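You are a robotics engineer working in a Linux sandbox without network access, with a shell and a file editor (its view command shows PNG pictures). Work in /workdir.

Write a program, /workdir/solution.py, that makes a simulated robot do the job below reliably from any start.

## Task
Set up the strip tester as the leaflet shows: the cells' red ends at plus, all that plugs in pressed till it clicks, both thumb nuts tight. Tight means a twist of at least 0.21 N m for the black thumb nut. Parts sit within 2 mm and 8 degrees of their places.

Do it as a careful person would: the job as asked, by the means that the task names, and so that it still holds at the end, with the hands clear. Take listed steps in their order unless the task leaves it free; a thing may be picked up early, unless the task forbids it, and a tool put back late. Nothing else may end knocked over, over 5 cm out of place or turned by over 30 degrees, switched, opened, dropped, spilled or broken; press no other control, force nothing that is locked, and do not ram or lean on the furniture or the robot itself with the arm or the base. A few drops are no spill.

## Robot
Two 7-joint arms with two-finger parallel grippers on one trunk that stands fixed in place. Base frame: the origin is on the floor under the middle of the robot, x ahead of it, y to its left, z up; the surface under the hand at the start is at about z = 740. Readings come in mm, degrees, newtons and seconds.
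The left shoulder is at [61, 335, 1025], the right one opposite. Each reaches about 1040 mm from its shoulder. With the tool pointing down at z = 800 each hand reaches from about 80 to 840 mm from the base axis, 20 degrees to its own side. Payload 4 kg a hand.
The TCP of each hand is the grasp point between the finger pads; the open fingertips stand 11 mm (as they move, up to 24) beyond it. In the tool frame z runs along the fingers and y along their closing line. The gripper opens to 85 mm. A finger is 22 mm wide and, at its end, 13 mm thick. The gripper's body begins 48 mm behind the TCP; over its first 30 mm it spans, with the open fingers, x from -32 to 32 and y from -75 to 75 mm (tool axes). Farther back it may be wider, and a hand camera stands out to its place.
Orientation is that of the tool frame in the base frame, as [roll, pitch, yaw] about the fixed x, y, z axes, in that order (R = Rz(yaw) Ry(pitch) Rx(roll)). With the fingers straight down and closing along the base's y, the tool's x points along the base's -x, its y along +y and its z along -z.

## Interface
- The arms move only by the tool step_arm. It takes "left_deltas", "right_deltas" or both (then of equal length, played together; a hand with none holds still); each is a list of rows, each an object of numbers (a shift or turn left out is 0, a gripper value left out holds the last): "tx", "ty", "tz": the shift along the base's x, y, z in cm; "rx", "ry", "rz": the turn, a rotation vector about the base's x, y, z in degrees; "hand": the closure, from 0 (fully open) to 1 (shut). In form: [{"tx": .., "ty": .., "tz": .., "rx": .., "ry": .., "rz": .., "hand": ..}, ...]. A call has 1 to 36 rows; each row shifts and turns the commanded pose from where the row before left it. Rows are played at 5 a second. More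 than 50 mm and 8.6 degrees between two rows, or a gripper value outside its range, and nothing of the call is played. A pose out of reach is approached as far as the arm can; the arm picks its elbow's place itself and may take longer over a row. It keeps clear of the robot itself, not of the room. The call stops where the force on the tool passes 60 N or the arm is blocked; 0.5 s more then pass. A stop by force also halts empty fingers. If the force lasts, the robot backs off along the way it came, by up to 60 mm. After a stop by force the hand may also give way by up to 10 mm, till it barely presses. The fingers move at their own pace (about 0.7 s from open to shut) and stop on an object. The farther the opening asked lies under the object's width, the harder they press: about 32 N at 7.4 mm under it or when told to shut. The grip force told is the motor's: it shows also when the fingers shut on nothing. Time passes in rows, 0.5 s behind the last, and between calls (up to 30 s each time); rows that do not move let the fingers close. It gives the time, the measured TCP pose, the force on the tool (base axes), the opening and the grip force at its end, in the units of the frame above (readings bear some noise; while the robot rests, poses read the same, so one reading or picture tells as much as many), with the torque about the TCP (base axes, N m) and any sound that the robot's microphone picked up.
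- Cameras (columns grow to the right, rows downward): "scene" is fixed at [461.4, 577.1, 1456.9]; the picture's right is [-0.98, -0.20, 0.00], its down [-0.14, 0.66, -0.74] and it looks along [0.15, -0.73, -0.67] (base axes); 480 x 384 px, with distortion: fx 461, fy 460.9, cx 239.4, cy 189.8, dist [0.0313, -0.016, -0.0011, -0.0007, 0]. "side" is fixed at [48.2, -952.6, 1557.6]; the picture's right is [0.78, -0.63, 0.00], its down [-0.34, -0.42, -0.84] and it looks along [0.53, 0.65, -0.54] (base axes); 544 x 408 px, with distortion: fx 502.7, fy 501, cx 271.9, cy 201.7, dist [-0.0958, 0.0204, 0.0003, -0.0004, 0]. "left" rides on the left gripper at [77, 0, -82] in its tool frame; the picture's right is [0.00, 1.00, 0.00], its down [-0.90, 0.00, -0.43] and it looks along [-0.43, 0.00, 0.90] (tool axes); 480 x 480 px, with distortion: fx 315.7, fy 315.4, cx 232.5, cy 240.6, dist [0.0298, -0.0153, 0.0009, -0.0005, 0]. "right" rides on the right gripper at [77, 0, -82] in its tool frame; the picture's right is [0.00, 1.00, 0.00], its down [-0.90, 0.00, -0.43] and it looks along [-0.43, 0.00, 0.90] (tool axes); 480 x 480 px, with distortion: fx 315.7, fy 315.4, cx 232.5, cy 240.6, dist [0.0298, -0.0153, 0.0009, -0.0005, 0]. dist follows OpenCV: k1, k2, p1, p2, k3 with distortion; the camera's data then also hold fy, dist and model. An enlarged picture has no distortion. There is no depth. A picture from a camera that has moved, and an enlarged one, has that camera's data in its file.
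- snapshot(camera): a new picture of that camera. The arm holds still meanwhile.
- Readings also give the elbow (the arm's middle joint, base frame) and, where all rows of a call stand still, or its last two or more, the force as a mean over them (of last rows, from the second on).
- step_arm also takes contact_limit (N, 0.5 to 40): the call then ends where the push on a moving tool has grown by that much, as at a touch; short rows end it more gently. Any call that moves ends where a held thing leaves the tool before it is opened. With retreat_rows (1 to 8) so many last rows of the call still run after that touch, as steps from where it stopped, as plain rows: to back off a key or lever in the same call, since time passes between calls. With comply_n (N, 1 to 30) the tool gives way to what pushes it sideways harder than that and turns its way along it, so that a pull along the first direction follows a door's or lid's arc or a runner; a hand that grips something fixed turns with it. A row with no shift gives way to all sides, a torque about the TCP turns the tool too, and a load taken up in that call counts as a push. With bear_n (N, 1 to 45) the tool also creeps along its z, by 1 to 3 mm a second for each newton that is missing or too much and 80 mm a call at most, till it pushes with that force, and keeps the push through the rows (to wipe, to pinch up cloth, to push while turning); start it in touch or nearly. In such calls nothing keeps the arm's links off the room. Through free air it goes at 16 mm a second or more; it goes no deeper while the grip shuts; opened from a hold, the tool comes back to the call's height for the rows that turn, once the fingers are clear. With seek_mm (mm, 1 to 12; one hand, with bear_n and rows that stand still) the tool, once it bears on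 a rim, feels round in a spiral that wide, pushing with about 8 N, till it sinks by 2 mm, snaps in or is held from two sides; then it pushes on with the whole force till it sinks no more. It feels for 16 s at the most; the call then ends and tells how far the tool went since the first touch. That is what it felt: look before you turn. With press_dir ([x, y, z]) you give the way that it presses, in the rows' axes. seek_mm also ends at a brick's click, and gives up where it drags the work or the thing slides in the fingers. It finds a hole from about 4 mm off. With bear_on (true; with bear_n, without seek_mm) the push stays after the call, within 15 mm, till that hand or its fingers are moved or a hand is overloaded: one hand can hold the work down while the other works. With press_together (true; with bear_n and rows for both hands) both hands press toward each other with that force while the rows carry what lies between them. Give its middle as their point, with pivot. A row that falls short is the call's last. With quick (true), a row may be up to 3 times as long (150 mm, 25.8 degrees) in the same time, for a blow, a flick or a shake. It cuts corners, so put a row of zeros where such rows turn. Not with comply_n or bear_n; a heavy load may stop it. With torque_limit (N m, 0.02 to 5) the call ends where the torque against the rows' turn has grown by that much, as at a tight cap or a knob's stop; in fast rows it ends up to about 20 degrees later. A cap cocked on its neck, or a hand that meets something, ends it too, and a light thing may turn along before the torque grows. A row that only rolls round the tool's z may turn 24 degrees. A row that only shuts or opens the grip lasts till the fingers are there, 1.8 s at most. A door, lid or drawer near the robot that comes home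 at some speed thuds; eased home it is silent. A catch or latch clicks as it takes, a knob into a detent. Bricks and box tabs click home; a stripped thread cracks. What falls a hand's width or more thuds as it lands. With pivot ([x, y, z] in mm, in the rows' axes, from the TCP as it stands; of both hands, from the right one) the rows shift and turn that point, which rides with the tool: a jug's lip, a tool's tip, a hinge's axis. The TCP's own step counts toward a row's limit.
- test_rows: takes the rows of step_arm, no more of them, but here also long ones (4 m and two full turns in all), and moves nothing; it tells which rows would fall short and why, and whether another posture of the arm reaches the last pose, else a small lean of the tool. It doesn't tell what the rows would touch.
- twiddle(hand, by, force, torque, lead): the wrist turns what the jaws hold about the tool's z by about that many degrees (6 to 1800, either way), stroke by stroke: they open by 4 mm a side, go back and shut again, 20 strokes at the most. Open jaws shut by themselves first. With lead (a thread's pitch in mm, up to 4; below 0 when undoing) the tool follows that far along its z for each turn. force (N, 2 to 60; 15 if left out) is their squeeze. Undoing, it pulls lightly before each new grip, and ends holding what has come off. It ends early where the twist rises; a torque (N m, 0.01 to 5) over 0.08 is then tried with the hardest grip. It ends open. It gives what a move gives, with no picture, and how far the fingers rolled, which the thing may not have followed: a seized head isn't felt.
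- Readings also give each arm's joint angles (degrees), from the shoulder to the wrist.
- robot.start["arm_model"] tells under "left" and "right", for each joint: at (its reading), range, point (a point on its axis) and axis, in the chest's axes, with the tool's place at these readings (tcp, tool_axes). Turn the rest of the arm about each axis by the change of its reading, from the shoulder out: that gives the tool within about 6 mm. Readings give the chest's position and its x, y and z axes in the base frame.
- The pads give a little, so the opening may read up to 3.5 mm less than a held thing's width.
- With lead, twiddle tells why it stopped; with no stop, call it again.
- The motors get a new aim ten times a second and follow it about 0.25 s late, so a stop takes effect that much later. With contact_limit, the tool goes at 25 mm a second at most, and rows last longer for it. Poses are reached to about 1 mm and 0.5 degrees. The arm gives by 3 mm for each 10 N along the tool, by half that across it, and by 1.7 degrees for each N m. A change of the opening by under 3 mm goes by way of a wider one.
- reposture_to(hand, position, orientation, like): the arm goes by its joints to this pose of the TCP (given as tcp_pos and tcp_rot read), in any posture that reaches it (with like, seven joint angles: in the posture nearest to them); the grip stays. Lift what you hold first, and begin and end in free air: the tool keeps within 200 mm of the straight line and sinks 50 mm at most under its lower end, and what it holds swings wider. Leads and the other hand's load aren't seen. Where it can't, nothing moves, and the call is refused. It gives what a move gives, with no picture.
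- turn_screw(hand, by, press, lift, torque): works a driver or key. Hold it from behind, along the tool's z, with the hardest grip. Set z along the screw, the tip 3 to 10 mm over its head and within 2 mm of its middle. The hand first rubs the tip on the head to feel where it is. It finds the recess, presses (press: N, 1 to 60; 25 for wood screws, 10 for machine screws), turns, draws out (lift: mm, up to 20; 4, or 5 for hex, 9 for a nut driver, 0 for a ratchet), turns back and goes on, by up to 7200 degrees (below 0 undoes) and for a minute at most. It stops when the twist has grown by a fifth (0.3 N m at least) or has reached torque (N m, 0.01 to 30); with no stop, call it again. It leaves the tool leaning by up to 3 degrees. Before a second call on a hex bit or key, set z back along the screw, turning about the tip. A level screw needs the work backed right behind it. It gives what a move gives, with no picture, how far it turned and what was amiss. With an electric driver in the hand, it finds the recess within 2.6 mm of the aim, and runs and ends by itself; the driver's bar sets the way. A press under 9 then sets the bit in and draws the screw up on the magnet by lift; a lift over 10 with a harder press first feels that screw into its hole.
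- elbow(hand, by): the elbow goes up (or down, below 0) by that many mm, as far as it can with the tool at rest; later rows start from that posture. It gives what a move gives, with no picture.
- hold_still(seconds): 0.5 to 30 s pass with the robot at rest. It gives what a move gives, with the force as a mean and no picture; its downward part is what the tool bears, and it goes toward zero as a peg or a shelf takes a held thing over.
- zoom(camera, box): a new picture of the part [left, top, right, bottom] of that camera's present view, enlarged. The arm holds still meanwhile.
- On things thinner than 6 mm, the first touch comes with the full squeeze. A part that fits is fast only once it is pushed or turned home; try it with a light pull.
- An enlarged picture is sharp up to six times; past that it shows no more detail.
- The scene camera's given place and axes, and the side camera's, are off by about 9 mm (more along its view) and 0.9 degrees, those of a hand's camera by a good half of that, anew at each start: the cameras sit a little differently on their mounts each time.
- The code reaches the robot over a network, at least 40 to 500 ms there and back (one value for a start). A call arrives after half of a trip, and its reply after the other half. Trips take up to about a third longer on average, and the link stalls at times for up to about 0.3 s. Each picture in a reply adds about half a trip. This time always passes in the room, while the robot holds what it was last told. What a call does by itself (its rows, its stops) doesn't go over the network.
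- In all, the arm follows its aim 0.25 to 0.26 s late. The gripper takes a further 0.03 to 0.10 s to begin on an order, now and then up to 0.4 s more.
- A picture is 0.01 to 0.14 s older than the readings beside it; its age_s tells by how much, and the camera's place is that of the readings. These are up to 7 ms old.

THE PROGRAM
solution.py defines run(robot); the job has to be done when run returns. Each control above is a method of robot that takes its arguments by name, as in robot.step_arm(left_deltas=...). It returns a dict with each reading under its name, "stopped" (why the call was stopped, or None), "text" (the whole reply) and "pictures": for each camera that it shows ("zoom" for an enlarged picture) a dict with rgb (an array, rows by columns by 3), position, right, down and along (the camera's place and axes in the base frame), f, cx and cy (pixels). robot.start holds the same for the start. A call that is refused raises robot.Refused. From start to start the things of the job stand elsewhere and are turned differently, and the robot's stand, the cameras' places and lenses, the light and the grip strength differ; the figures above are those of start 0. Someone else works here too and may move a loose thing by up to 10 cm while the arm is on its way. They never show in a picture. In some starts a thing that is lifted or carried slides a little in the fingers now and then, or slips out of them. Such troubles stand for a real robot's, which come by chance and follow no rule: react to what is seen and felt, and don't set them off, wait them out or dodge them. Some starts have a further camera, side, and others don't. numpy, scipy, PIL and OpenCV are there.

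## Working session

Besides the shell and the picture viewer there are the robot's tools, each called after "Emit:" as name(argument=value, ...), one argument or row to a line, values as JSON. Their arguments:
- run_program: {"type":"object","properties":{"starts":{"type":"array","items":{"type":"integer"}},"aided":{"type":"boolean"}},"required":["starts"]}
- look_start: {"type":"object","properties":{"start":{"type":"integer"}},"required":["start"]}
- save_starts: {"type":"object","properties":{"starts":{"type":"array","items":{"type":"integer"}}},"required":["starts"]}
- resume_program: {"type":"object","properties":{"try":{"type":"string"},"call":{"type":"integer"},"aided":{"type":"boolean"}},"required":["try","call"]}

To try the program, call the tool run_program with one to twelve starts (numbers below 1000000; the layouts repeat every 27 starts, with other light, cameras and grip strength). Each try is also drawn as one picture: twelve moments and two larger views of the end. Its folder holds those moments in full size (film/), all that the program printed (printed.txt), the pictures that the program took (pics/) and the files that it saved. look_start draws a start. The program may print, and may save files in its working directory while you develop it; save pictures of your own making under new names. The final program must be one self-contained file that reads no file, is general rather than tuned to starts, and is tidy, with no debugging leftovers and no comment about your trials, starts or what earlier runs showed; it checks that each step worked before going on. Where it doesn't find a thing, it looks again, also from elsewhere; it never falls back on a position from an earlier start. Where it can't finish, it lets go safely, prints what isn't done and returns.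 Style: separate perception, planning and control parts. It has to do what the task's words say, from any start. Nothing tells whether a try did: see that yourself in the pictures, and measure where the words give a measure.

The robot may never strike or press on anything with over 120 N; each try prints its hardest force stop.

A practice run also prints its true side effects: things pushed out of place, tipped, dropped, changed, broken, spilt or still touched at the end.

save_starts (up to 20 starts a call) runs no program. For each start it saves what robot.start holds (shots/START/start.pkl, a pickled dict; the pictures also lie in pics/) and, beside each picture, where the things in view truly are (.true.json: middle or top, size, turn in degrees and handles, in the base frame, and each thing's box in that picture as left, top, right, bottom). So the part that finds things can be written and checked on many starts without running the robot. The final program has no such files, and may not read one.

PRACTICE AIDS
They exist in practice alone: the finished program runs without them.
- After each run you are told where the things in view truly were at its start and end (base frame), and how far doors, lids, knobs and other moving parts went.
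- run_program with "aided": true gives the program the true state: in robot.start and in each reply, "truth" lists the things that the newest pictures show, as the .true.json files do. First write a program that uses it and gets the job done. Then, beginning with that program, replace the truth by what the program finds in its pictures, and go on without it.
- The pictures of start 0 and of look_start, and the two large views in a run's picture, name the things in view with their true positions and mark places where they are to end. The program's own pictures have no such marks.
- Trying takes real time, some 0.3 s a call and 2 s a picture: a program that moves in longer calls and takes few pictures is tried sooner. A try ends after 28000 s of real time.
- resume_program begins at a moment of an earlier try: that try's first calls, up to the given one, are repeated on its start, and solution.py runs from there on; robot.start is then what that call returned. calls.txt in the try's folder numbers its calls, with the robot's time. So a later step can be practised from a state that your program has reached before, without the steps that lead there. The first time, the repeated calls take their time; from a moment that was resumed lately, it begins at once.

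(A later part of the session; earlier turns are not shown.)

```bash
cd /workdir && cat src/p8b_route.py src/p9_rig.py src/x_debug.py; cat sh.sh; cat rl.py
```

```text
def next_places(step, done, tester):
    """The kind to fit next within a step of the leaflet, and the places that are open to it.

    A row of blocks grows outward from one slot, so that no block has to go between two others.
    """
    open_ = [k for k in range(len(step)) if k not in done]
    kind = step[open_[0]][0]
    if kind is BLOCK and done:
        open_ = [k for k in open_ if k - 1 in done or k + 1 in done]
    elif kind is BLOCK:
        open_ = [min(open_, key=lambda k: abs(tester.apply(step[k][1].p)[1]))]
    return kind, {k: tester @ step[k][1] for k in open_ if step[k][0] is kind}


def way_out(tool):
    """The direction, as nearly straight up as can be, in which open fingers come off a part."""
    return unit(UP - tool.R[2, 1] * tool.R[:, 1])


def roomy_opening(relief, tool, width):
    """The opening that leaves the fingers most room on both sides, toward the part and toward its neighbours."""
    width = round(width)
    return min((width + extra for extra in (6, 9, 13, 18)), key=lambda opening: 8 / (opening - width)
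               + relief.crowding(tool[None], *hand_points(opening, width))[0])


def bulk(openings, held=None):
    """Sparse points in the tool's frame on the hand, at these openings, and on what it holds; and their pads."""
    points, pads = hand_points(4 * int(max(openings) / 4 + 1), 4 * int(min(openings) / 4))
    keep = (pads > 0) & (np.arange(len(pads)) % 2 == 0) | (np.arange(len(pads)) % 5 == 0)
    cargo = held.pose.apply(held.kind.shape.points[::4]) if held else np.zeros((0, 3))
    return np.vstack([points[keep], cargo]), np.r_[pads[keep], np.zeros(len(cargo))]


def route(relief, arm, goal, points, pads):
    """Rows of poses that take the hand and its load through free air to a goal, slowly where room is short."""
    def cost(legs):
        poses = Pose.stack([pose for leg in legs for pose in in_rows(leg, 16)])
        tight = np.clip(relief.shortfall(poses, points) / 20, 0, 2)
        return (0.1 * len(tight) + 0.5 * tight.sum() + np.minimum(arm.strain(poses), 8).max()
                + relief.crowding(poses[tight > 0], points, pads + 5).sum())

    top = max(arm.aim.p[2], goal.p[2])
    detours = [[Pose([end.p[0] - pull, end.p[1], top + lift], end.R) for end in (arm.aim, goal)]
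               for lift in (0, 20, 45, 80, 140) for pull in (0, 50, 110, 180)]
    rows = []
    for leg in min((arm.legs([*corners, goal]) for corners in [[], *detours]), key=cost):
        if max(leg[0].gap(leg[-1])) > 0.5 or not rows:
            tight = relief.shortfall(Pose.stack(leg), points) > 0
            for k in range(len(leg) - 1):
                rows += in_rows(leg[k:k + 2], 16, 4.2) if tight[k:k + 2].any() else in_rows(leg[k:k + 2])
            rows.append(leg[-1])
    return rows


def hover(relief, arm, tool, points):
    """A pose in free air from which the camera sees what lies between the fingers at a tool pose."""
    pose = arm.drawn_in(tool.shifted(25 * UP - 60 * tool.R[:, 2]))
    return arm.drawn_in(pose.raised(np.clip(relief.shortfall(pose, points, 10), 0, 40)))


@functools.lru_cache(maxsize=None)
def attitudes():
    """Tool orientations all round, upright and leaning."""
    leans = [(0, 0)] + [(lean * np.cos(a), lean * np.sin(a)) for lean in (12, 24, 36) for a in np.arange(12) * np.pi / 6]
    return np.array([tool_axes(yaw, lean) for yaw in range(-180, 180, 20) for lean in leans])


def vantages(arm, target, sight, distance):
    """Tool poses from which the camera sees a target at a distance, with costs for strain and for missing a line of sight."""
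    R = attitudes()
    lines = R @ [-0.26, 0, 0.966]
    poses = Pose(target - distance * lines - R @ CAMERA_MOUNT.p, R)
    return poses, arm.strain(poses) + (angle_between(lines, sight) / 15) ** 2 + np.abs(arm.posture(poses)[2] - arm.joints[6]) / 120


def vantage(relief, arm, target, sight, distance):
    """The best free pose for looking at a target along a line of sight, and its cost."""
    poses, costs = vantages(arm, target, sight, distance)
    costs = costs + np.where(relief.shortfall(poses, bulk([FULL_OPENING])[0]) > -5, np.inf, 0)
    return poses[costs.argmin()], costs.min()


def survey_stations(arm, tester):
    """Tool poses for two rows of views, three each, that cover the arm's half of the table from well above it."""
    def station(x, y, yaw, lean):
        R = tool_axes(arm.side * yaw, (lean, 0))
        return Pose(tester.apply([x, arm.side * y, 306]) - R @ CAMERA_MOUNT.p, R)

    return [station(-225, y, 25, 0) for y in (270, 160, 50)], [station(10, y, 165, 20) for y in (50, 160, 270)]


def tester_station(arm, tester):
    """The tool pose for a close view of the tester."""
    for lean in range(0, 40, 4):
        R = tool_axes(arm.side * 90, (lean, 0))
        pose = Pose(tester.apply([0, -10, 0]) - R @ (CAMERA_MOUNT.p + [-72, 0, 229]), R)
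        if arm.strain(pose) < 1:
            break
    return pose


def scout_stations(arm, tester):
    """Two tool poses side by side, clear of the leaflets, that show the leaflets and what lies at their feet."""
    poses, costs = vantages(arm, tester.apply([150, arm.side * 270, 0]), [0.5, 0, -0.87], 420)
    beside = poses.shifted(50 * poses.R[:, :, 1])
    safe = (poses.p[:, 2] > TABLE + 210) & (np.maximum(poses.p[:, 0], beside.p[:, 0]) < tester.p[0] + 20)
    best = np.where(safe, costs + arm.strain(beside), np.inf).argmin()
    return poses[best], beside[best]


def holding_stance(relief, arm, held, goal, fitting):
    """The cost and tool pose for bringing a part, as it is held, to a goal."""
    costs, tools = stances(arm, held.kind, goal, Grasps(held.pose.inverse()[None], [held.width], [0]), relief, fitting)
    return costs[0], tools[0]


def tips_at(height, lean, opening):
    """A tool pose, leaning by so many degrees, whose fingertips come down to a height over the origin."""
    R, side = tool_axes(0, (lean, 0)), PAD_HALF_WIDTH if lean >= 0 else -PAD_HALF_WIDTH
    return Pose([-side * (1 - abs(lean) / 45), 0, height] - R @ [side, 0, fingertip(opening)], R)


def ring(pose, step):
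    """A pose turned clockwise about its own z, step by step, all the way round."""
    return Pose.stack([pose @ Pose(R=about_z(-angle)) for angle in range(0, 360, step)])


def pressing_stance(relief, arms, part):
    """The arm and tool pose with which shut fingertips best rest on top of a fitted part, or (None, None)."""
    top, options = Pose([*part.centre[:2], part.corners[:, 2].max()]), []
    for arm, lean in itertools.product(arms, range(-40, 41, 10)):
        tools = ring(top, 15) @ tips_at(0, lean, 0)
        costs = arm.strain(tools.raised(15)) + relief.crowding(tools, *hand_points(0)) + (lean / 25) ** 2
        options.append((costs.min(), arm, tools[costs.argmin()]))
    cost, arm, tool = min(options, key=lambda option: option[0])
    return (arm, tool) if cost < BLOCKED else (None, None)


def nut_stroke(relief, arms, nut, busy):
    """The arm and the tool poses of the best clockwise stroke about a thumb nut's axis, or (None, None)."""
    options = []
    points, pads = hand_points(38, 28)
    for arm, lean in itertools.product(arms, (0, -12, 12, -22, 22, -32, 32, -42, 42)):
        tools = ring(nut, STROKE_STEP) @ tips_at(-4.5, lean, 28)
        costs = arm.strain(tools) + relief.crowding(tools, points[::3], pads[::3] + 2)
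        for first, count in itertools.product(range(len(costs)), range(4, 32)):
            index = (first + np.arange(count)) % len(costs)
            cost = costs[index].max() + 0.3 * costs[index].mean() + 40 / count + abs(lean) / 60 + 0.3 * (arm is not busy)
            options.append((cost, arm, tools, index))
    cost, arm, tools, index = min(options, key=lambda option: option[0])
    return (arm, [tools[k] for k in index]) if cost < BLOCKED else (None, None)
# ======================================================================================
# Control: motions and pictures
# ======================================================================================

class Trouble(Exception):
    """Something that keeps the job from going on."""


def closure(opening):
    return float(np.clip(1 - opening / FULL_OPENING, 0, 1))


class Rig:
    """Sends motions to the robot, takes pictures, and keeps the readings and the sounds heard."""

    def __init__(self, robot):
        self.robot = robot
        self.arms = [Arm(name, robot.start) for name in ("left", "right")]
        self.sounds = []

    def call(self, control, **arguments):
        reply = getattr(self.robot, control)(**arguments)
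        for arm in self.arms:
            arm.read(reply)
        for line in reply["text"].splitlines():
            if line.startswith("heard:"):
                self.sounds += [sound.strip() for sound in line[6:].split(",")]
        return reply

    def heard(self, sound):
        """Whether that sound came since it was last asked for."""
        came = sound in self.sounds
        self.sounds = [other for other in self.sounds if other != sound]
        return came

    def follow(self, arm, steps, opening=None, **options):
        """Play one row for each step: a pose to go to, or an opening to wait for. Gives why it was stopped, or None.

        opening is one that the fingers take on the way.
        """
        rows, aim = [], arm.aim
        for step in steps:
            if isinstance(step, Pose):
                change = [*(step.p - aim.p) / 10, *turn_vector(step.R @ aim.R.T)]
                rows.append(dict(zip(("tx", "ty", "tz", "rx", "ry", "rz"), map(float, change))))
                aim = step
            else:
                rows.append({"hand": closure(step)})
        if opening is not None:
            rows[0]["hand"] = closure(opening)
        for first in range(0, len(rows), 36):
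            stopped = self.call("step_arm", **{f"{arm.name}_deltas": rows[first:first + 36]}, **options)["stopped"]
            if stopped:
                break
        arm.settle(None if stopped or "bear_n" in options else aim)
        return stopped

    def glide(self, arm, goal, opening=None):
        """Move straight to a goal, high over the table."""
        if self.follow(arm, in_rows(arm.legs([goal])[0]) + [arm.drawn_in(goal)], opening):
            raise Trouble(f"the {arm.name} arm was stopped on its way")

    def slide(self, arm, goal, stride, **options):
        """Move a short way along a straight line, by so many millimetres a row."""
        return self.follow(arm, [arm.drawn_in(pose) for pose in in_rows([arm.aim, goal], stride, 4)], **options)

    def seek(self, arm, force, width):
        """Feel round for a hole below what the hand holds, and push it in."""
        self.follow(arm, [arm.aim] * 3, bear_n=force, seek_mm=width, press_dir=[0, 0, -1])

    def release(self, arm, opening, way):
        """Ease off, open the fingers, and shift the tool by way."""
        eased = arm.aim.shifted(arm.give * (np.linalg.norm(arm.force) > 3))
        self.follow(arm, [eased, opening, *map(arm.drawn_in, in_rows([eased, eased.shifted(way)], 10))])

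    def untangle(self, arm, always=False):
        """At home, bring the arm back to its usual posture if it has drifted from that."""
        if arm.pose.gap(arm.home)[0] < 100 and (always or arm.swivel > 28 or arm.joints[1] < 5):
            angles = Rotation.from_matrix(arm.home.R).as_euler("xyz", degrees=True)
            with contextlib.suppress(self.robot.Refused):
                self.call("reposture_to", hand=arm.name, position=arm.home.p.tolist(), orientation=angles.tolist(),
                          like=arm.HOME_JOINTS)
            arm.settle(None)

    def picture(self, arm, centre=None, radius=None):
        """A picture by a hand's camera: the whole view, or enlarged to a radius about a point."""
        corner, size = np.zeros(2), PICTURE_SIZE
        if centre is not None:
            seen = (arm.pose @ arm.camera).local(centre)
            size = int(np.clip(2 * arm.focal * radius / max(seen[2], 1.0), 80, PICTURE_SIZE))
            corner = np.clip(seen[:2] / max(seen[2], 1.0) * arm.focal + arm.principal - size / 2, 0, PICTURE_SIZE - size)
        left, top = map(int, corner)
        return View(self.robot.zoom(camera=arm.name, box=[left, top, left + size, top + size])["pictures"]["zoom"], arm)

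    def room_views(self):
        """New pictures by all the cameras."""
        return [View(self.robot.snapshot(camera=name)["pictures"][name]) for name in self.robot.start["pictures"]]
import pickle,time,traceback,sys
np.set_printoptions(suppress=True,precision=1,linewidth=250,floatmode='fixed')
class D:
    f=None;t=0.;views=[];fits=[];depth=0;job=None;truth=None
def P(*a):
    if D.f: print(f'{D.t:6.1f}'+' '*D.depth,*a,file=D.f,flush=True)
def ps(p): y,l=yaw_and_lean(p.R);return f'{p.p} y{y:.0f} l{l.round().astype(int)}'
def dv(a,b,R=np.eye(3)): return f'{(a.p-b.p)@R}{turn_vector(a.R@b.R.T)@R}'
def desc(x):
    if isinstance(x,Arm):return x.name[0].upper()
    if isinstance(x,Part):return f'<{x.kind.name} {x.centre} t{x.pose.tilt:.0f} h{x.pose.heading:.0f} s{x.score:.2f}>'
    if isinstance(x,Kind):return x.name
    if isinstance(x,Move):return f'<move {x.cost:.1f} {desc(x.arm)} {desc(x.part)} pick {ps(x.pick)} w{x.width:.0f} to {x.goal.p} {"fit" if x.fitting else "STAGE"}>'
    if isinstance(x,Pose):return f'{x.p}'
    if isinstance(x,(tuple,)):return ' '.join(map(desc,x))
    if isinstance(x,(list,set,dict)):return f'[{len(x)}]'
    return str(x)
def trace(cls,name):
    f=getattr(cls,name)
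    def g(self,*a,**k):
        P(name.upper(),*map(desc,a));D.depth+=1
        try: r=f(self,*a,**k)
        finally: D.depth-=1
        P(name,'->',desc(r));return r
    setattr(cls,name,g)
for _n in('survey','search','take','insert','set_down','fit','press','tighten','rescan'): trace(Job,_n)
_call=Rig.call
def call(self,control,**k):
    r=_call(self,control,**k);D.t=r['t'];D.r=r
    if control!='step_arm':P(control.upper(),[a.joints for a in self.arms if a.name==k.get('hand')],r['stopped'])
    return r
Rig.call=call
_follow=Rig.follow
def follow(self,arm,poses,opening=None,**k):
    n=len(self.sounds);last=([arm.aim]+[p for p in poses if isinstance(p,Pose)])[-1];r=_follow(self,arm,poses,opening,**k)
    st=(r or '').replace("the force on the tool changed by as much as was asked; the commanded pose now lies on the row's line, as far along as the tool got",'TOUCH')[:110]
    P('.',sys._getframe(1).f_code.co_name,desc(arm),len(poses),ps(arm.pose),'e',arm.pose.p-last.p,f'{arm.pose.gap(last)[1]:.1f}','F',arm.force,'T',(100*arm.torque).round().astype(int),f'w{arm.opening:.1f}/{arm.squeeze:.0f} sw{arm.swivel:.0f}',*[','.join(f'{j:.0f}' for j in arm.joints)]*(sys._getframe(1).f_code.co_name in('travel','glide')),*[f'{a}={b}' for a,b in k.items() if a!='press_dir'],'STOP:'*bool(r)+st,*['HEARD:'+s for s in self.sounds[n:]])
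    return r
Rig.follow=follow
_picture=Rig.picture
def picture(self,arm,*a):
    v=_picture(self,arm,*a);v.n=len(D.views)
    D.views.append(dict(jpg=cv2.imencode('.jpg',v.rgb,[cv2.IMWRITE_JPEG_QUALITY,96,cv2.IMWRITE_JPEG_SAMPLING_FACTOR,cv2.IMWRITE_JPEG_SAMPLING_FACTOR_444])[1],told=(v.told.p,v.told.R),f=v.focal[0],c=v.centre,arm=arm.name,reading=(arm.pose.p,arm.pose.R),w=arm.opening,t=D.t,by=sys._getframe(1).f_code.co_name));return v
Rig.picture=picture
_refit=refit
def refit(part,views,blockers,spread,reaches,axes=np.eye(3)):
    r=_refit(part,views,blockers,spread,reaches,axes);by=sys._getframe(1).f_code.co_name
    if by!='settle':
        P('~',by,part.kind.name,f'v{views[0].n}',f's{r.score:.2f} c{colour_fit(r,views):.2f}',f'{(r.centre-part.centre)@axes}{turn_vector(r.pose.R@part.pose.R.T)@axes}')
        D.fits.append(dict(v=[v.n for v in views],kind=part.kind.name,a=(part.pose.p,part.pose.R),b=(r.pose.p,r.pose.R),s=r.score,by=by,step=sys._getframe(2).f_code.co_name))
    return r
_sih=seen_in_hand
def seen_in_hand(kind,view,guesses):
    r=_sih(kind,view,guesses);a,b=view.tool@guesses[0],view.tool@r.pose
    P('~ inhand',kind.name,f'v{view.n} s{r.score:.2f} n{len(guesses)}',f'{r.centre-guesses[0].apply(kind.shape.centre)}{turn_vector(r.pose.R@guesses[0].R.T)}')
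    D.fits.append(dict(v=[view.n],kind=kind.name,a=(a.p,a.R),b=(b.p,b.R),s=r.score,by='inhand',step='bring'));return r
_best=best_move
def best_move(*a):
    t=time.process_time();r=_best(*a);P(f'plan {time.process_time()-t:.1f}s');return r
_find=find_parts
def find_parts(views,*a):
    t=time.process_time();r=_find(views,*a);P(f'find v{views[0].n}+{len(views)} {time.process_time()-t:.1f}s',*map(desc,r));return r
_init=Job.__init__
def init(self,robot): _init(self,robot);D.job=self
Job.__init__=init
_run=run
def run(robot):
    D.f=open('log.txt','w')
    try: _run(robot)
    except Exception: P(traceback.format_exc());print(traceback.format_exc()[-700:])
    j=D.job;print('done',[len(d) for d in j.done],'t',D.t)
    b=j.bench
    pickle.dump(dict(views=D.views,fits=D.fits,arms={a.name:((a.camera.p,a.camera.R),a.camera_offset,a.white) for a in j.arms},
        bench=b and dict(T=(b.tester.pose.p,b.tester.pose.R),clutter=cv2.imencode('.png',b.clutter.astype('u2'))[1],extent=b.extent,**{k:[(p.kind.name,p.pose.p,p.pose.R) for p in getattr(b,k)] for k in('fixtures','loose','fitted')})),open('log.pkl','wb'))
#!/bin/bash
# sh.sh run t0 t1
d=$(ls -d runs/*_start$1 | tail -1); [ -d "runs/$1" ] && d=runs/$1
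awk -v a=$2 -v b=$3 '$1+0>=a && $1+0<=b' $d/log.txt | grep -v 'contact_limit=6 *$' | sed -E 's/stopped in row ([0-9]+) \((left|right) hand\):/r\1/; s/contact_limit/cl/; s/ +/ /g; s/\[ /[/g; s/\]\[[-0-9. ]*\] F/] F/' | cut -c1-${4:-190}
exec(open('dev.py').read())
import sys
from truths import load
ST0=pickle.load(open('shots/0/start.pkl','rb'))
BY={k.name:k for k in [*[k for s in LEAFLET for k,_ in s],*HOLDERS]}
class Run:
    def __init__(s,d):
        d=d if os.path.exists(d) else sorted(glob.glob(f'runs/*_start{d}'))[-1];s.d=d
        L=s.L=pickle.load(open(d+'/log.pkl','rb'));s.arms={n:Arm(n,ST0) for n in('left','right')};s.fits=L['fits']
        for n,(c,o,w) in L['arms'].items(): a=s.arms[n];a.camera=Pose(*c);a.camera_offset=o;a.white=w
        B=L['bench']
        if B:
            b=s.b=Bench(Pose(*B['T']));b.clutter=cv2.imdecode(B['clutter'],-1).astype('f4');b.extent=B['extent']
            for k in('fixtures','loose','fitted'): setattr(b,k,[Part(BY[n],Pose(p,R)) for n,p,R in B[k]])
    def view(s,n):
        l=s.L['views'][n];R=l['told'][1]
        v=View(dict(rgb=cv2.imdecode(l['jpg'],1),position=l['told'][0],right=R[:,0],down=R[:,1],along=R[:,2],f=l['f'],cx=l['c'][0],cy=l['c'][1]),s.arms[l['arm']])
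        v.opening=l['w'];v.reading=Pose(*l['reading']);v.n=n;v.t=l['t'];return v
    def show(s,fits,out='v/a.png',cols=5,scale=.6):
        o=[];lab=[]
        for f in fits:
            v=s.view(f['v'][0]);o.append(overlay(v,[(BY[f['kind']].shape,Pose(*f['b']))]));lab.append(f"v{v.n} {f['by'][:7]} {f['s']:.2f}")
        montage(o,out,cols,scale,lab)
```

```bash
cd /workdir && cat src/p4_vision.py src/p5_tester.py
```

```text
# ======================================================================================
# Perception: pictures and the fitting of shapes to them
# ======================================================================================

class View:
    """One picture, with the camera that took it. arm is the arm that carries the camera."""

    def __init__(self, picture, arm=None):
        self.rgb = picture["rgb"]
        axes = np.array([picture["right"], picture["down"], picture["along"]], float).T
        self.told = Pose(picture["position"], Rotation.from_matrix(axes).as_matrix())
        self.focal = np.array([picture["f"], picture.get("fy", picture["f"])], float)
        self.centre = np.array([picture["cx"], picture["cy"]], float)
        self.radial = picture.get("dist", (0.0, 0.0))[:2]
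        self.size = np.array(self.rgb.shape[1::-1])
        self.arm = arm
        self.told_tool = self.told @ CAMERA_MOUNT.inverse()
        self.reading = arm.pose if arm else None
        self.opening = arm.opening if arm else None
        self.cache = {}

    @property
    def tool(self):
        return self.told_tool.shifted(-self.arm.camera_offset)

    @property
    def pose(self):
        return self.tool @ self.arm.camera if self.arm else self.told

    def project(self, points):
        q = self.pose.local(points)
        flat = q[..., :2] / np.maximum(q[..., 2:], 1e-3)
        square = np.minimum((flat ** 2).sum(-1, keepdims=True), 1.5)
        return flat * (1 + self.radial[0] * square + self.radial[1] * square ** 2) * self.focal + self.centre

    def ray(self, pixels):
        flat = (np.asarray(pixels, float) - self.centre) / self.focal
        return np.concatenate([flat, np.ones_like(flat[..., :1])], -1) @ self.pose.R.T

    def on_level(self, pixels, z):
        ray = self.ray(pixels)
        return self.pose.p + ray * (z - self.pose.p[2]) / np.minimum(ray[..., 2:], -1e-6)

    def scale(self, points):
        """Pixels per millimetre at these points."""
        return self.focal[0] / np.maximum(self.pose.local(points)[..., 2], 1.0)

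    def sample(self, image, pixels, interpolation=cv2.INTER_LINEAR):
        grid = np.clip(pixels, -9, 9999).astype(np.float32)
        if grid.ndim == 2:
            return cv2.remap(image, grid[None], None, interpolation)[0] if len(grid) else image[0, :0]
        return cv2.remap(image, grid, None, interpolation)

    def remember(self, key, make):
        if key not in self.cache:
            self.cache[key] = make()
        return self.cache[key]

    @property
    def clear(self):
        """Mask of the pixels that the camera's own fingers leave free."""
        def make():
            mask = np.ones(self.rgb.shape[:2], np.uint8)
            for spans in finger_boxes(self.opening) if self.arm else ():
                corners = list(itertools.product(*[(max(low - 0.4, -75), high + 0.4) for low, high in spans]))
                pixels = np.clip(self.project(self.tool.apply(corners)), -3e4, 3e4)
                cv2.fillConvexPoly(mask, cv2.convexHull(pixels.astype(np.int32)), 0)
            mask[:2] = mask[-2:] = mask[:, :2] = mask[:, -2:] = 0
            return mask
        return self.remember("clear", make)

    def shows(self, points):
        return self.sample(self.clear, self.project(points), cv2.INTER_NEAREST) > 0

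    @property
    def colours(self):
        """The picture, with the colour of the tester's deck as (1, 1, 1)."""
        return self.remember("colours", lambda: self.rgb / self.arm.white)

    @property
    def channels(self):
        """Brightness and two colour differences, lightly smoothed."""
        def make():
            r, g, b = np.moveaxis(self.rgb.astype(np.float32), 2, 0)
            return cv2.GaussianBlur(np.dstack([(r + g + b) / 3, r - g, (r + g) / 2 - b]), (0, 0), 0.8)
        return self.remember("channels", make)


class Edges:
    """The edges of a shape that should show in a view, and the picture's edges found beside them."""

    def __init__(self, view, shape, pose, blockers=(), outline_only=False):
        self.view = view
        eye = view.pose.p
        index, rim = shape.visible_edges(pose.local(eye))
        if outline_only:
            index, rim = index[rim], rim[rim]
        points = pose.apply(shape.points[index])
        keep = view.shows(points)
        for other, place in blockers:
            sight = unit(pose.apply(shape.centre) - eye)
            offset = place.apply(other.centre) - eye
            if np.linalg.norm(np.cross(offset, sight)) < other.radius + shape.radius:
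                keep &= ~other.hides(place.local(eye), place.local(points), -0.2)
        index, points = index[keep], points[keep]
        self.rim, self.local = rim[keep], shape.points[index]
        self.pixels, self.scale = view.project(points), view.scale(points)
        self.along = unit(view.project(points + 0.1 * shape.tangents[index] @ pose.R.T) - self.pixels)
        across = self.along[:, ::-1] * [-1, 1]
        outward = view.project(points + 0.1 * (shape.one + shape.other)[index] @ pose.R.T) - self.pixels
        self.across = across * np.where((across * outward).sum(1) < 0, -1, 1)[:, None]
        self.offset = np.zeros(len(index))
        self.found = np.zeros(len(index), bool)

    def search(self, reach, likeness=None):
        """Find the picture's edge within reach (mm) of each sample.

        With likeness, an image that is high on the thing, only its falling edges count.
        """
        if not len(self.local):
            return self
        width = max(reach * self.scale.mean(), 1.2)
        stride = max(width / 14, 1.0)
        steps = np.arange(-int(width / stride) - 3, int(width / stride) + 4) * stride
        line = self.pixels[:, None] + self.across[:, None] * steps[:, None]
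        image = self.view.channels if likeness is None else likeness
        profile = np.mean([self.view.sample(image, line + k * self.along[:, None]) for k in (-1.5, 0, 1.5)], 0)
        change = profile[:, 2:] - profile[:, :-2]
        if likeness is None:
            strength = np.linalg.norm(change, axis=2) / (profile[..., 0].mean(1, keepdims=True) + 40)
            least = 0.025
        else:
            strength, least = -change, 0.08
        free = self.view.sample(self.view.clear, line, cv2.INTER_NEAREST)
        strength = strength * free[:, 2:] * free[:, :-2]
        middle, places = strength[:, 1:-1], steps[2:-2]
        peaks = (middle >= strength[:, 2:]) & (middle > strength[:, :-2]) & (middle > least)
        merit = peaks * np.sqrt(np.maximum(middle, 0)) * np.exp(-0.5 * (places / (0.7 * width)) ** 2)
        best, rows = merit.argmax(1), np.arange(len(merit))
        before, at, after = (strength[rows, best + k] for k in range(3))
        fraction = 0.5 * (before - after) / np.minimum(before - 2 * at + after, -1e-9)
        self.offset = places[best] + stride * np.clip(fraction, -0.5, 0.5)
        self.found = merit.max(1) > 0
        return self

    def planes(self):
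        """The found samples, and normals (camera axes) of the planes of sight through their edges."""
        across = self.across[self.found]
        hit = self.pixels[self.found] + across * self.offset[self.found, None]
        depth = -(across * (hit - self.view.centre)).sum(1)
        return self.local[self.found], unit(np.c_[across * self.view.focal, depth])

    def matched(self, tolerance):
        return self.found & (np.abs(self.offset) < np.maximum(tolerance * self.scale, 0.9))


def fit_pose(shape, pose, views, spread, reaches, axes=np.eye(3), blockers=(), likeness=None):
    """Move a shape until its edges lie on those of the pictures.

    spread holds how far the pose may be off: three shifts (mm) and three turns (degrees) along axes.
    """
    spread = np.asarray(spread, float) + 1e-4
    basis = np.kron(np.eye(2), axes)
    moved = np.zeros(6)
    for reach in reaches:
        points, normals, eyes = [np.zeros((0, 3))], [np.zeros((0, 3))], [np.zeros((0, 3))]
        for view in views:
            edges = Edges(view, shape, pose, blockers, likeness is not None)
            local, normal = edges.search(reach, likeness and likeness(view)).planes()
            points.append(local)
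            normals.append(normal @ view.pose.R.T)
            eyes.append(np.tile(view.pose.p, (len(local), 1)))
        points, normals, eyes = map(np.vstack, (points, normals, eyes))
        if len(points) < 8:
            break
        for _ in range(4):
            world = pose.apply(points)
            error = ((world - eyes) * normals).sum(1)
            slope = np.c_[normals, np.radians(np.cross(world - pose.p, normals))] @ basis
            weight = 1 / (1 + (error / (0.35 * reach)) ** 2) ** 2 / (0.3 + 0.4 * reach) ** 2
            step = -np.linalg.solve(slope.T @ (slope * weight[:, None]) + np.diag(spread ** -2),
                                    slope.T @ (weight * error) + moved * spread ** -2)
            moved += step
            pose = pose.nudged(basis @ step)
    return pose


def edge_support(shape, pose, views, blockers=(), tolerance=0.5):
    """Share of a shape's edges that the pictures bear out, and the number of samples tested."""
    hits = count = 0.0
    for view in views:
        edges = Edges(view, shape, pose, blockers).search(2 * tolerance)
        weight = np.where(edges.rim, 1.0, 0.6)
        hits += weight[edges.matched(tolerance)].sum()
        count += weight.sum()
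    return hits / max(count, 1.0), count
def level_grid(xs, ys, z):
    x, y = np.meshgrid(xs, ys, indexing="ij")
    return np.dstack([x, y, np.full_like(x, z)])


def socket_tint(view, name, points):
    """How much the picture has the colour of a socket at these points, from 0 to 1."""
    r, g, b = np.moveaxis(view.sample(view.rgb, view.project(points)).astype(np.float32), -1, 0)
    tint = {"red lamp": 5 * (r - np.maximum(g, b)), "green lamp": 8 * (g - np.maximum(r, b)),
            "relay": 8 * (b - np.maximum(r, g)), "fuse": 6 * (np.minimum(r, g) - b)}[name]
    return np.clip(tint / (r + g + b + 30), 0, 1)


def spot_socket(view, name, near):
    """The middle of a socket that the view shows whole near a point, or None."""
    span = np.arange(-32.0, 33.0)
    grid = level_grid(near[0] + span, near[1] + span, near[2])
    tint = socket_tint(view, name, grid)
    blob = cv2.GaussianBlur(tint, (0, 0), 9)[14:-14, 14:-14]
    peak = grid[14:-14, 14:-14][np.unravel_index(blob.argmax(), blob.shape)]
    around = np.linalg.norm(grid - peak, axis=2) < 20
    mask = (around & (tint > 0.6)).astype(np.uint8)
    if mask.sum() < 100 or not view.shows(grid[around]).all():
        return None
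    return grid[tuple(np.round(cv2.minAreaRect(np.argwhere(mask))[0]).astype(int))]


def spot_tester(view, around, reach, cell, headings):
    """Best match of the tester's row of coloured sockets within reach of a place: (score, pose)."""
    margin = int(135 / cell)
    span = np.arange(-int(reach / cell) - margin, int(reach / cell) + margin + 1) * cell
    xs, ys = around[0] + span, around[1] + span
    grid = level_grid(xs, ys, DECK + 6)
    disc = cv2.getStructuringElement(cv2.MORPH_ELLIPSE, (2 * int(12.5 / cell) + 1,) * 2).astype(np.float32)
    tints = {name: cv2.filter2D(socket_tint(view, name, grid), -1, disc / disc.sum()).clip(0) for name in SOCKETS}
    best = (0.0, None)
    for heading in headings:
        score = 1.0
        for name, tint in tints.items():
            dx, dy, _ = about_z(heading) @ [*SOCKETS[name], 0] / cell
            score = score * cv2.warpAffine(tint, np.array([[1, 0, -dy], [0, 1, -dx]]), tint.shape[::-1])
        score = score[margin:-margin, margin:-margin] ** 0.25
        i, j = np.unravel_index(score.argmax(), score.shape)
        if score[i, j] > best[0]:
            best = (score[i, j], Pose([xs[i + margin], ys[j + margin], DECK], about_z(heading)))
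    return best


def rough_tester(views):
    """The tester's pose to a few centimetres, or None."""
    spots = sorted((spot_tester(v, (620, 0), 380, 3, range(-40, 41, 5)) for v in views), key=lambda s: -s[0])
    spots = [pose for score, pose in spots if score > 0.45]
    if not spots:
        return None
    spots = max(([q for q in spots if np.linalg.norm(q.p - p.p) < 60] for p in spots), key=len)
    return Pose(np.median([p.p for p in spots], 0), about_z(np.median([p.heading for p in spots])))


def calibrate(views, guess):
    """Find how the hand cameras sit on their mounts, and the tester's pose, from views of the tester.

    Gives that pose, or None where the tester's edges do not fit the pictures.
    """
    arms = list(dict.fromkeys(v.arm for v in views))
    for arm in arms:
        arm.camera = CAMERA_MOUNT
        arm.camera_offset = np.median([v.told_tool.p - v.reading.p for v in views if v.arm is arm], 0)
    spread = np.r_[np.tile([4, 4, 7, 0.5, 0.5, 0.5], len(arms)), 50, 50, 10]
    moved, tester = np.zeros(len(spread)), guess

    def adjust(sightings, noise):
        nonlocal moved, tester
        for round_ in range(6):
            slopes, errors = [], []
            for view, points, normals in sightings:
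                world, outward = tester.apply(points), normals @ view.pose.R.T
                seen, first = view.pose.local(world), 6 * arms.index(view.arm)
                slope = np.zeros((len(points), len(spread)))
                slope[:, first:first + 6] = -np.c_[normals, np.radians(np.cross(seen, normals))]
                slope[:, -3:] = np.c_[outward[:, :2], np.radians(np.cross(world - tester.p, outward)[:, 2])]
                slopes.append(slope)
                errors.append((seen * normals).sum(1))
            slope, error = np.vstack(slopes), np.concatenate(errors)
            weight = 1 / (1 + (error / max(noise, 1.5 * np.median(np.abs(error)))) ** 2) ** 2 / noise ** 2
            step = -np.linalg.solve(slope.T @ (slope * weight[:, None]) + np.diag(spread ** -2),
                                    slope.T @ (weight * error) + moved * spread ** -2)
            moved, tester = moved + step, tester.nudged([*step[-3:-1], 0, 0, 0, step[-1]])
            for arm, own in zip(arms, moved[:-3].reshape(-1, 6)):
                arm.camera = CAMERA_MOUNT @ Pose(own[:3], turn(own[3:]))

    sightings = []
    for view, name in itertools.product(views, SOCKETS):
        socket = np.array([[*SOCKETS[name], 4]])
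        spot = spot_socket(view, name, guess.apply(socket[0]))
        if spot is not None:
            sightings += [(view, socket, unit(np.cross(view.pose.local([spot]), axis))) for axis in np.eye(3)[:2]]
    if any(sum(view.arm is arm for view, _, _ in sightings) < 10 for arm in arms):
        return None
    adjust(sightings, 1.2)
    for reach in (4, 3, 2, 1.5, 1, 1):
        adjust([(v, *Edges(v, TESTER_MARKS, tester).search(reach).planes()) for v in views], 0.35 * reach)
    for view in views:
        view.cache.pop("clear", None)
    support = [edge_support(TESTER_MARKS, tester, [v for v in views if v.arm is arm])[0] for arm in arms]
    return tester if min(support) > 0.55 else None
```

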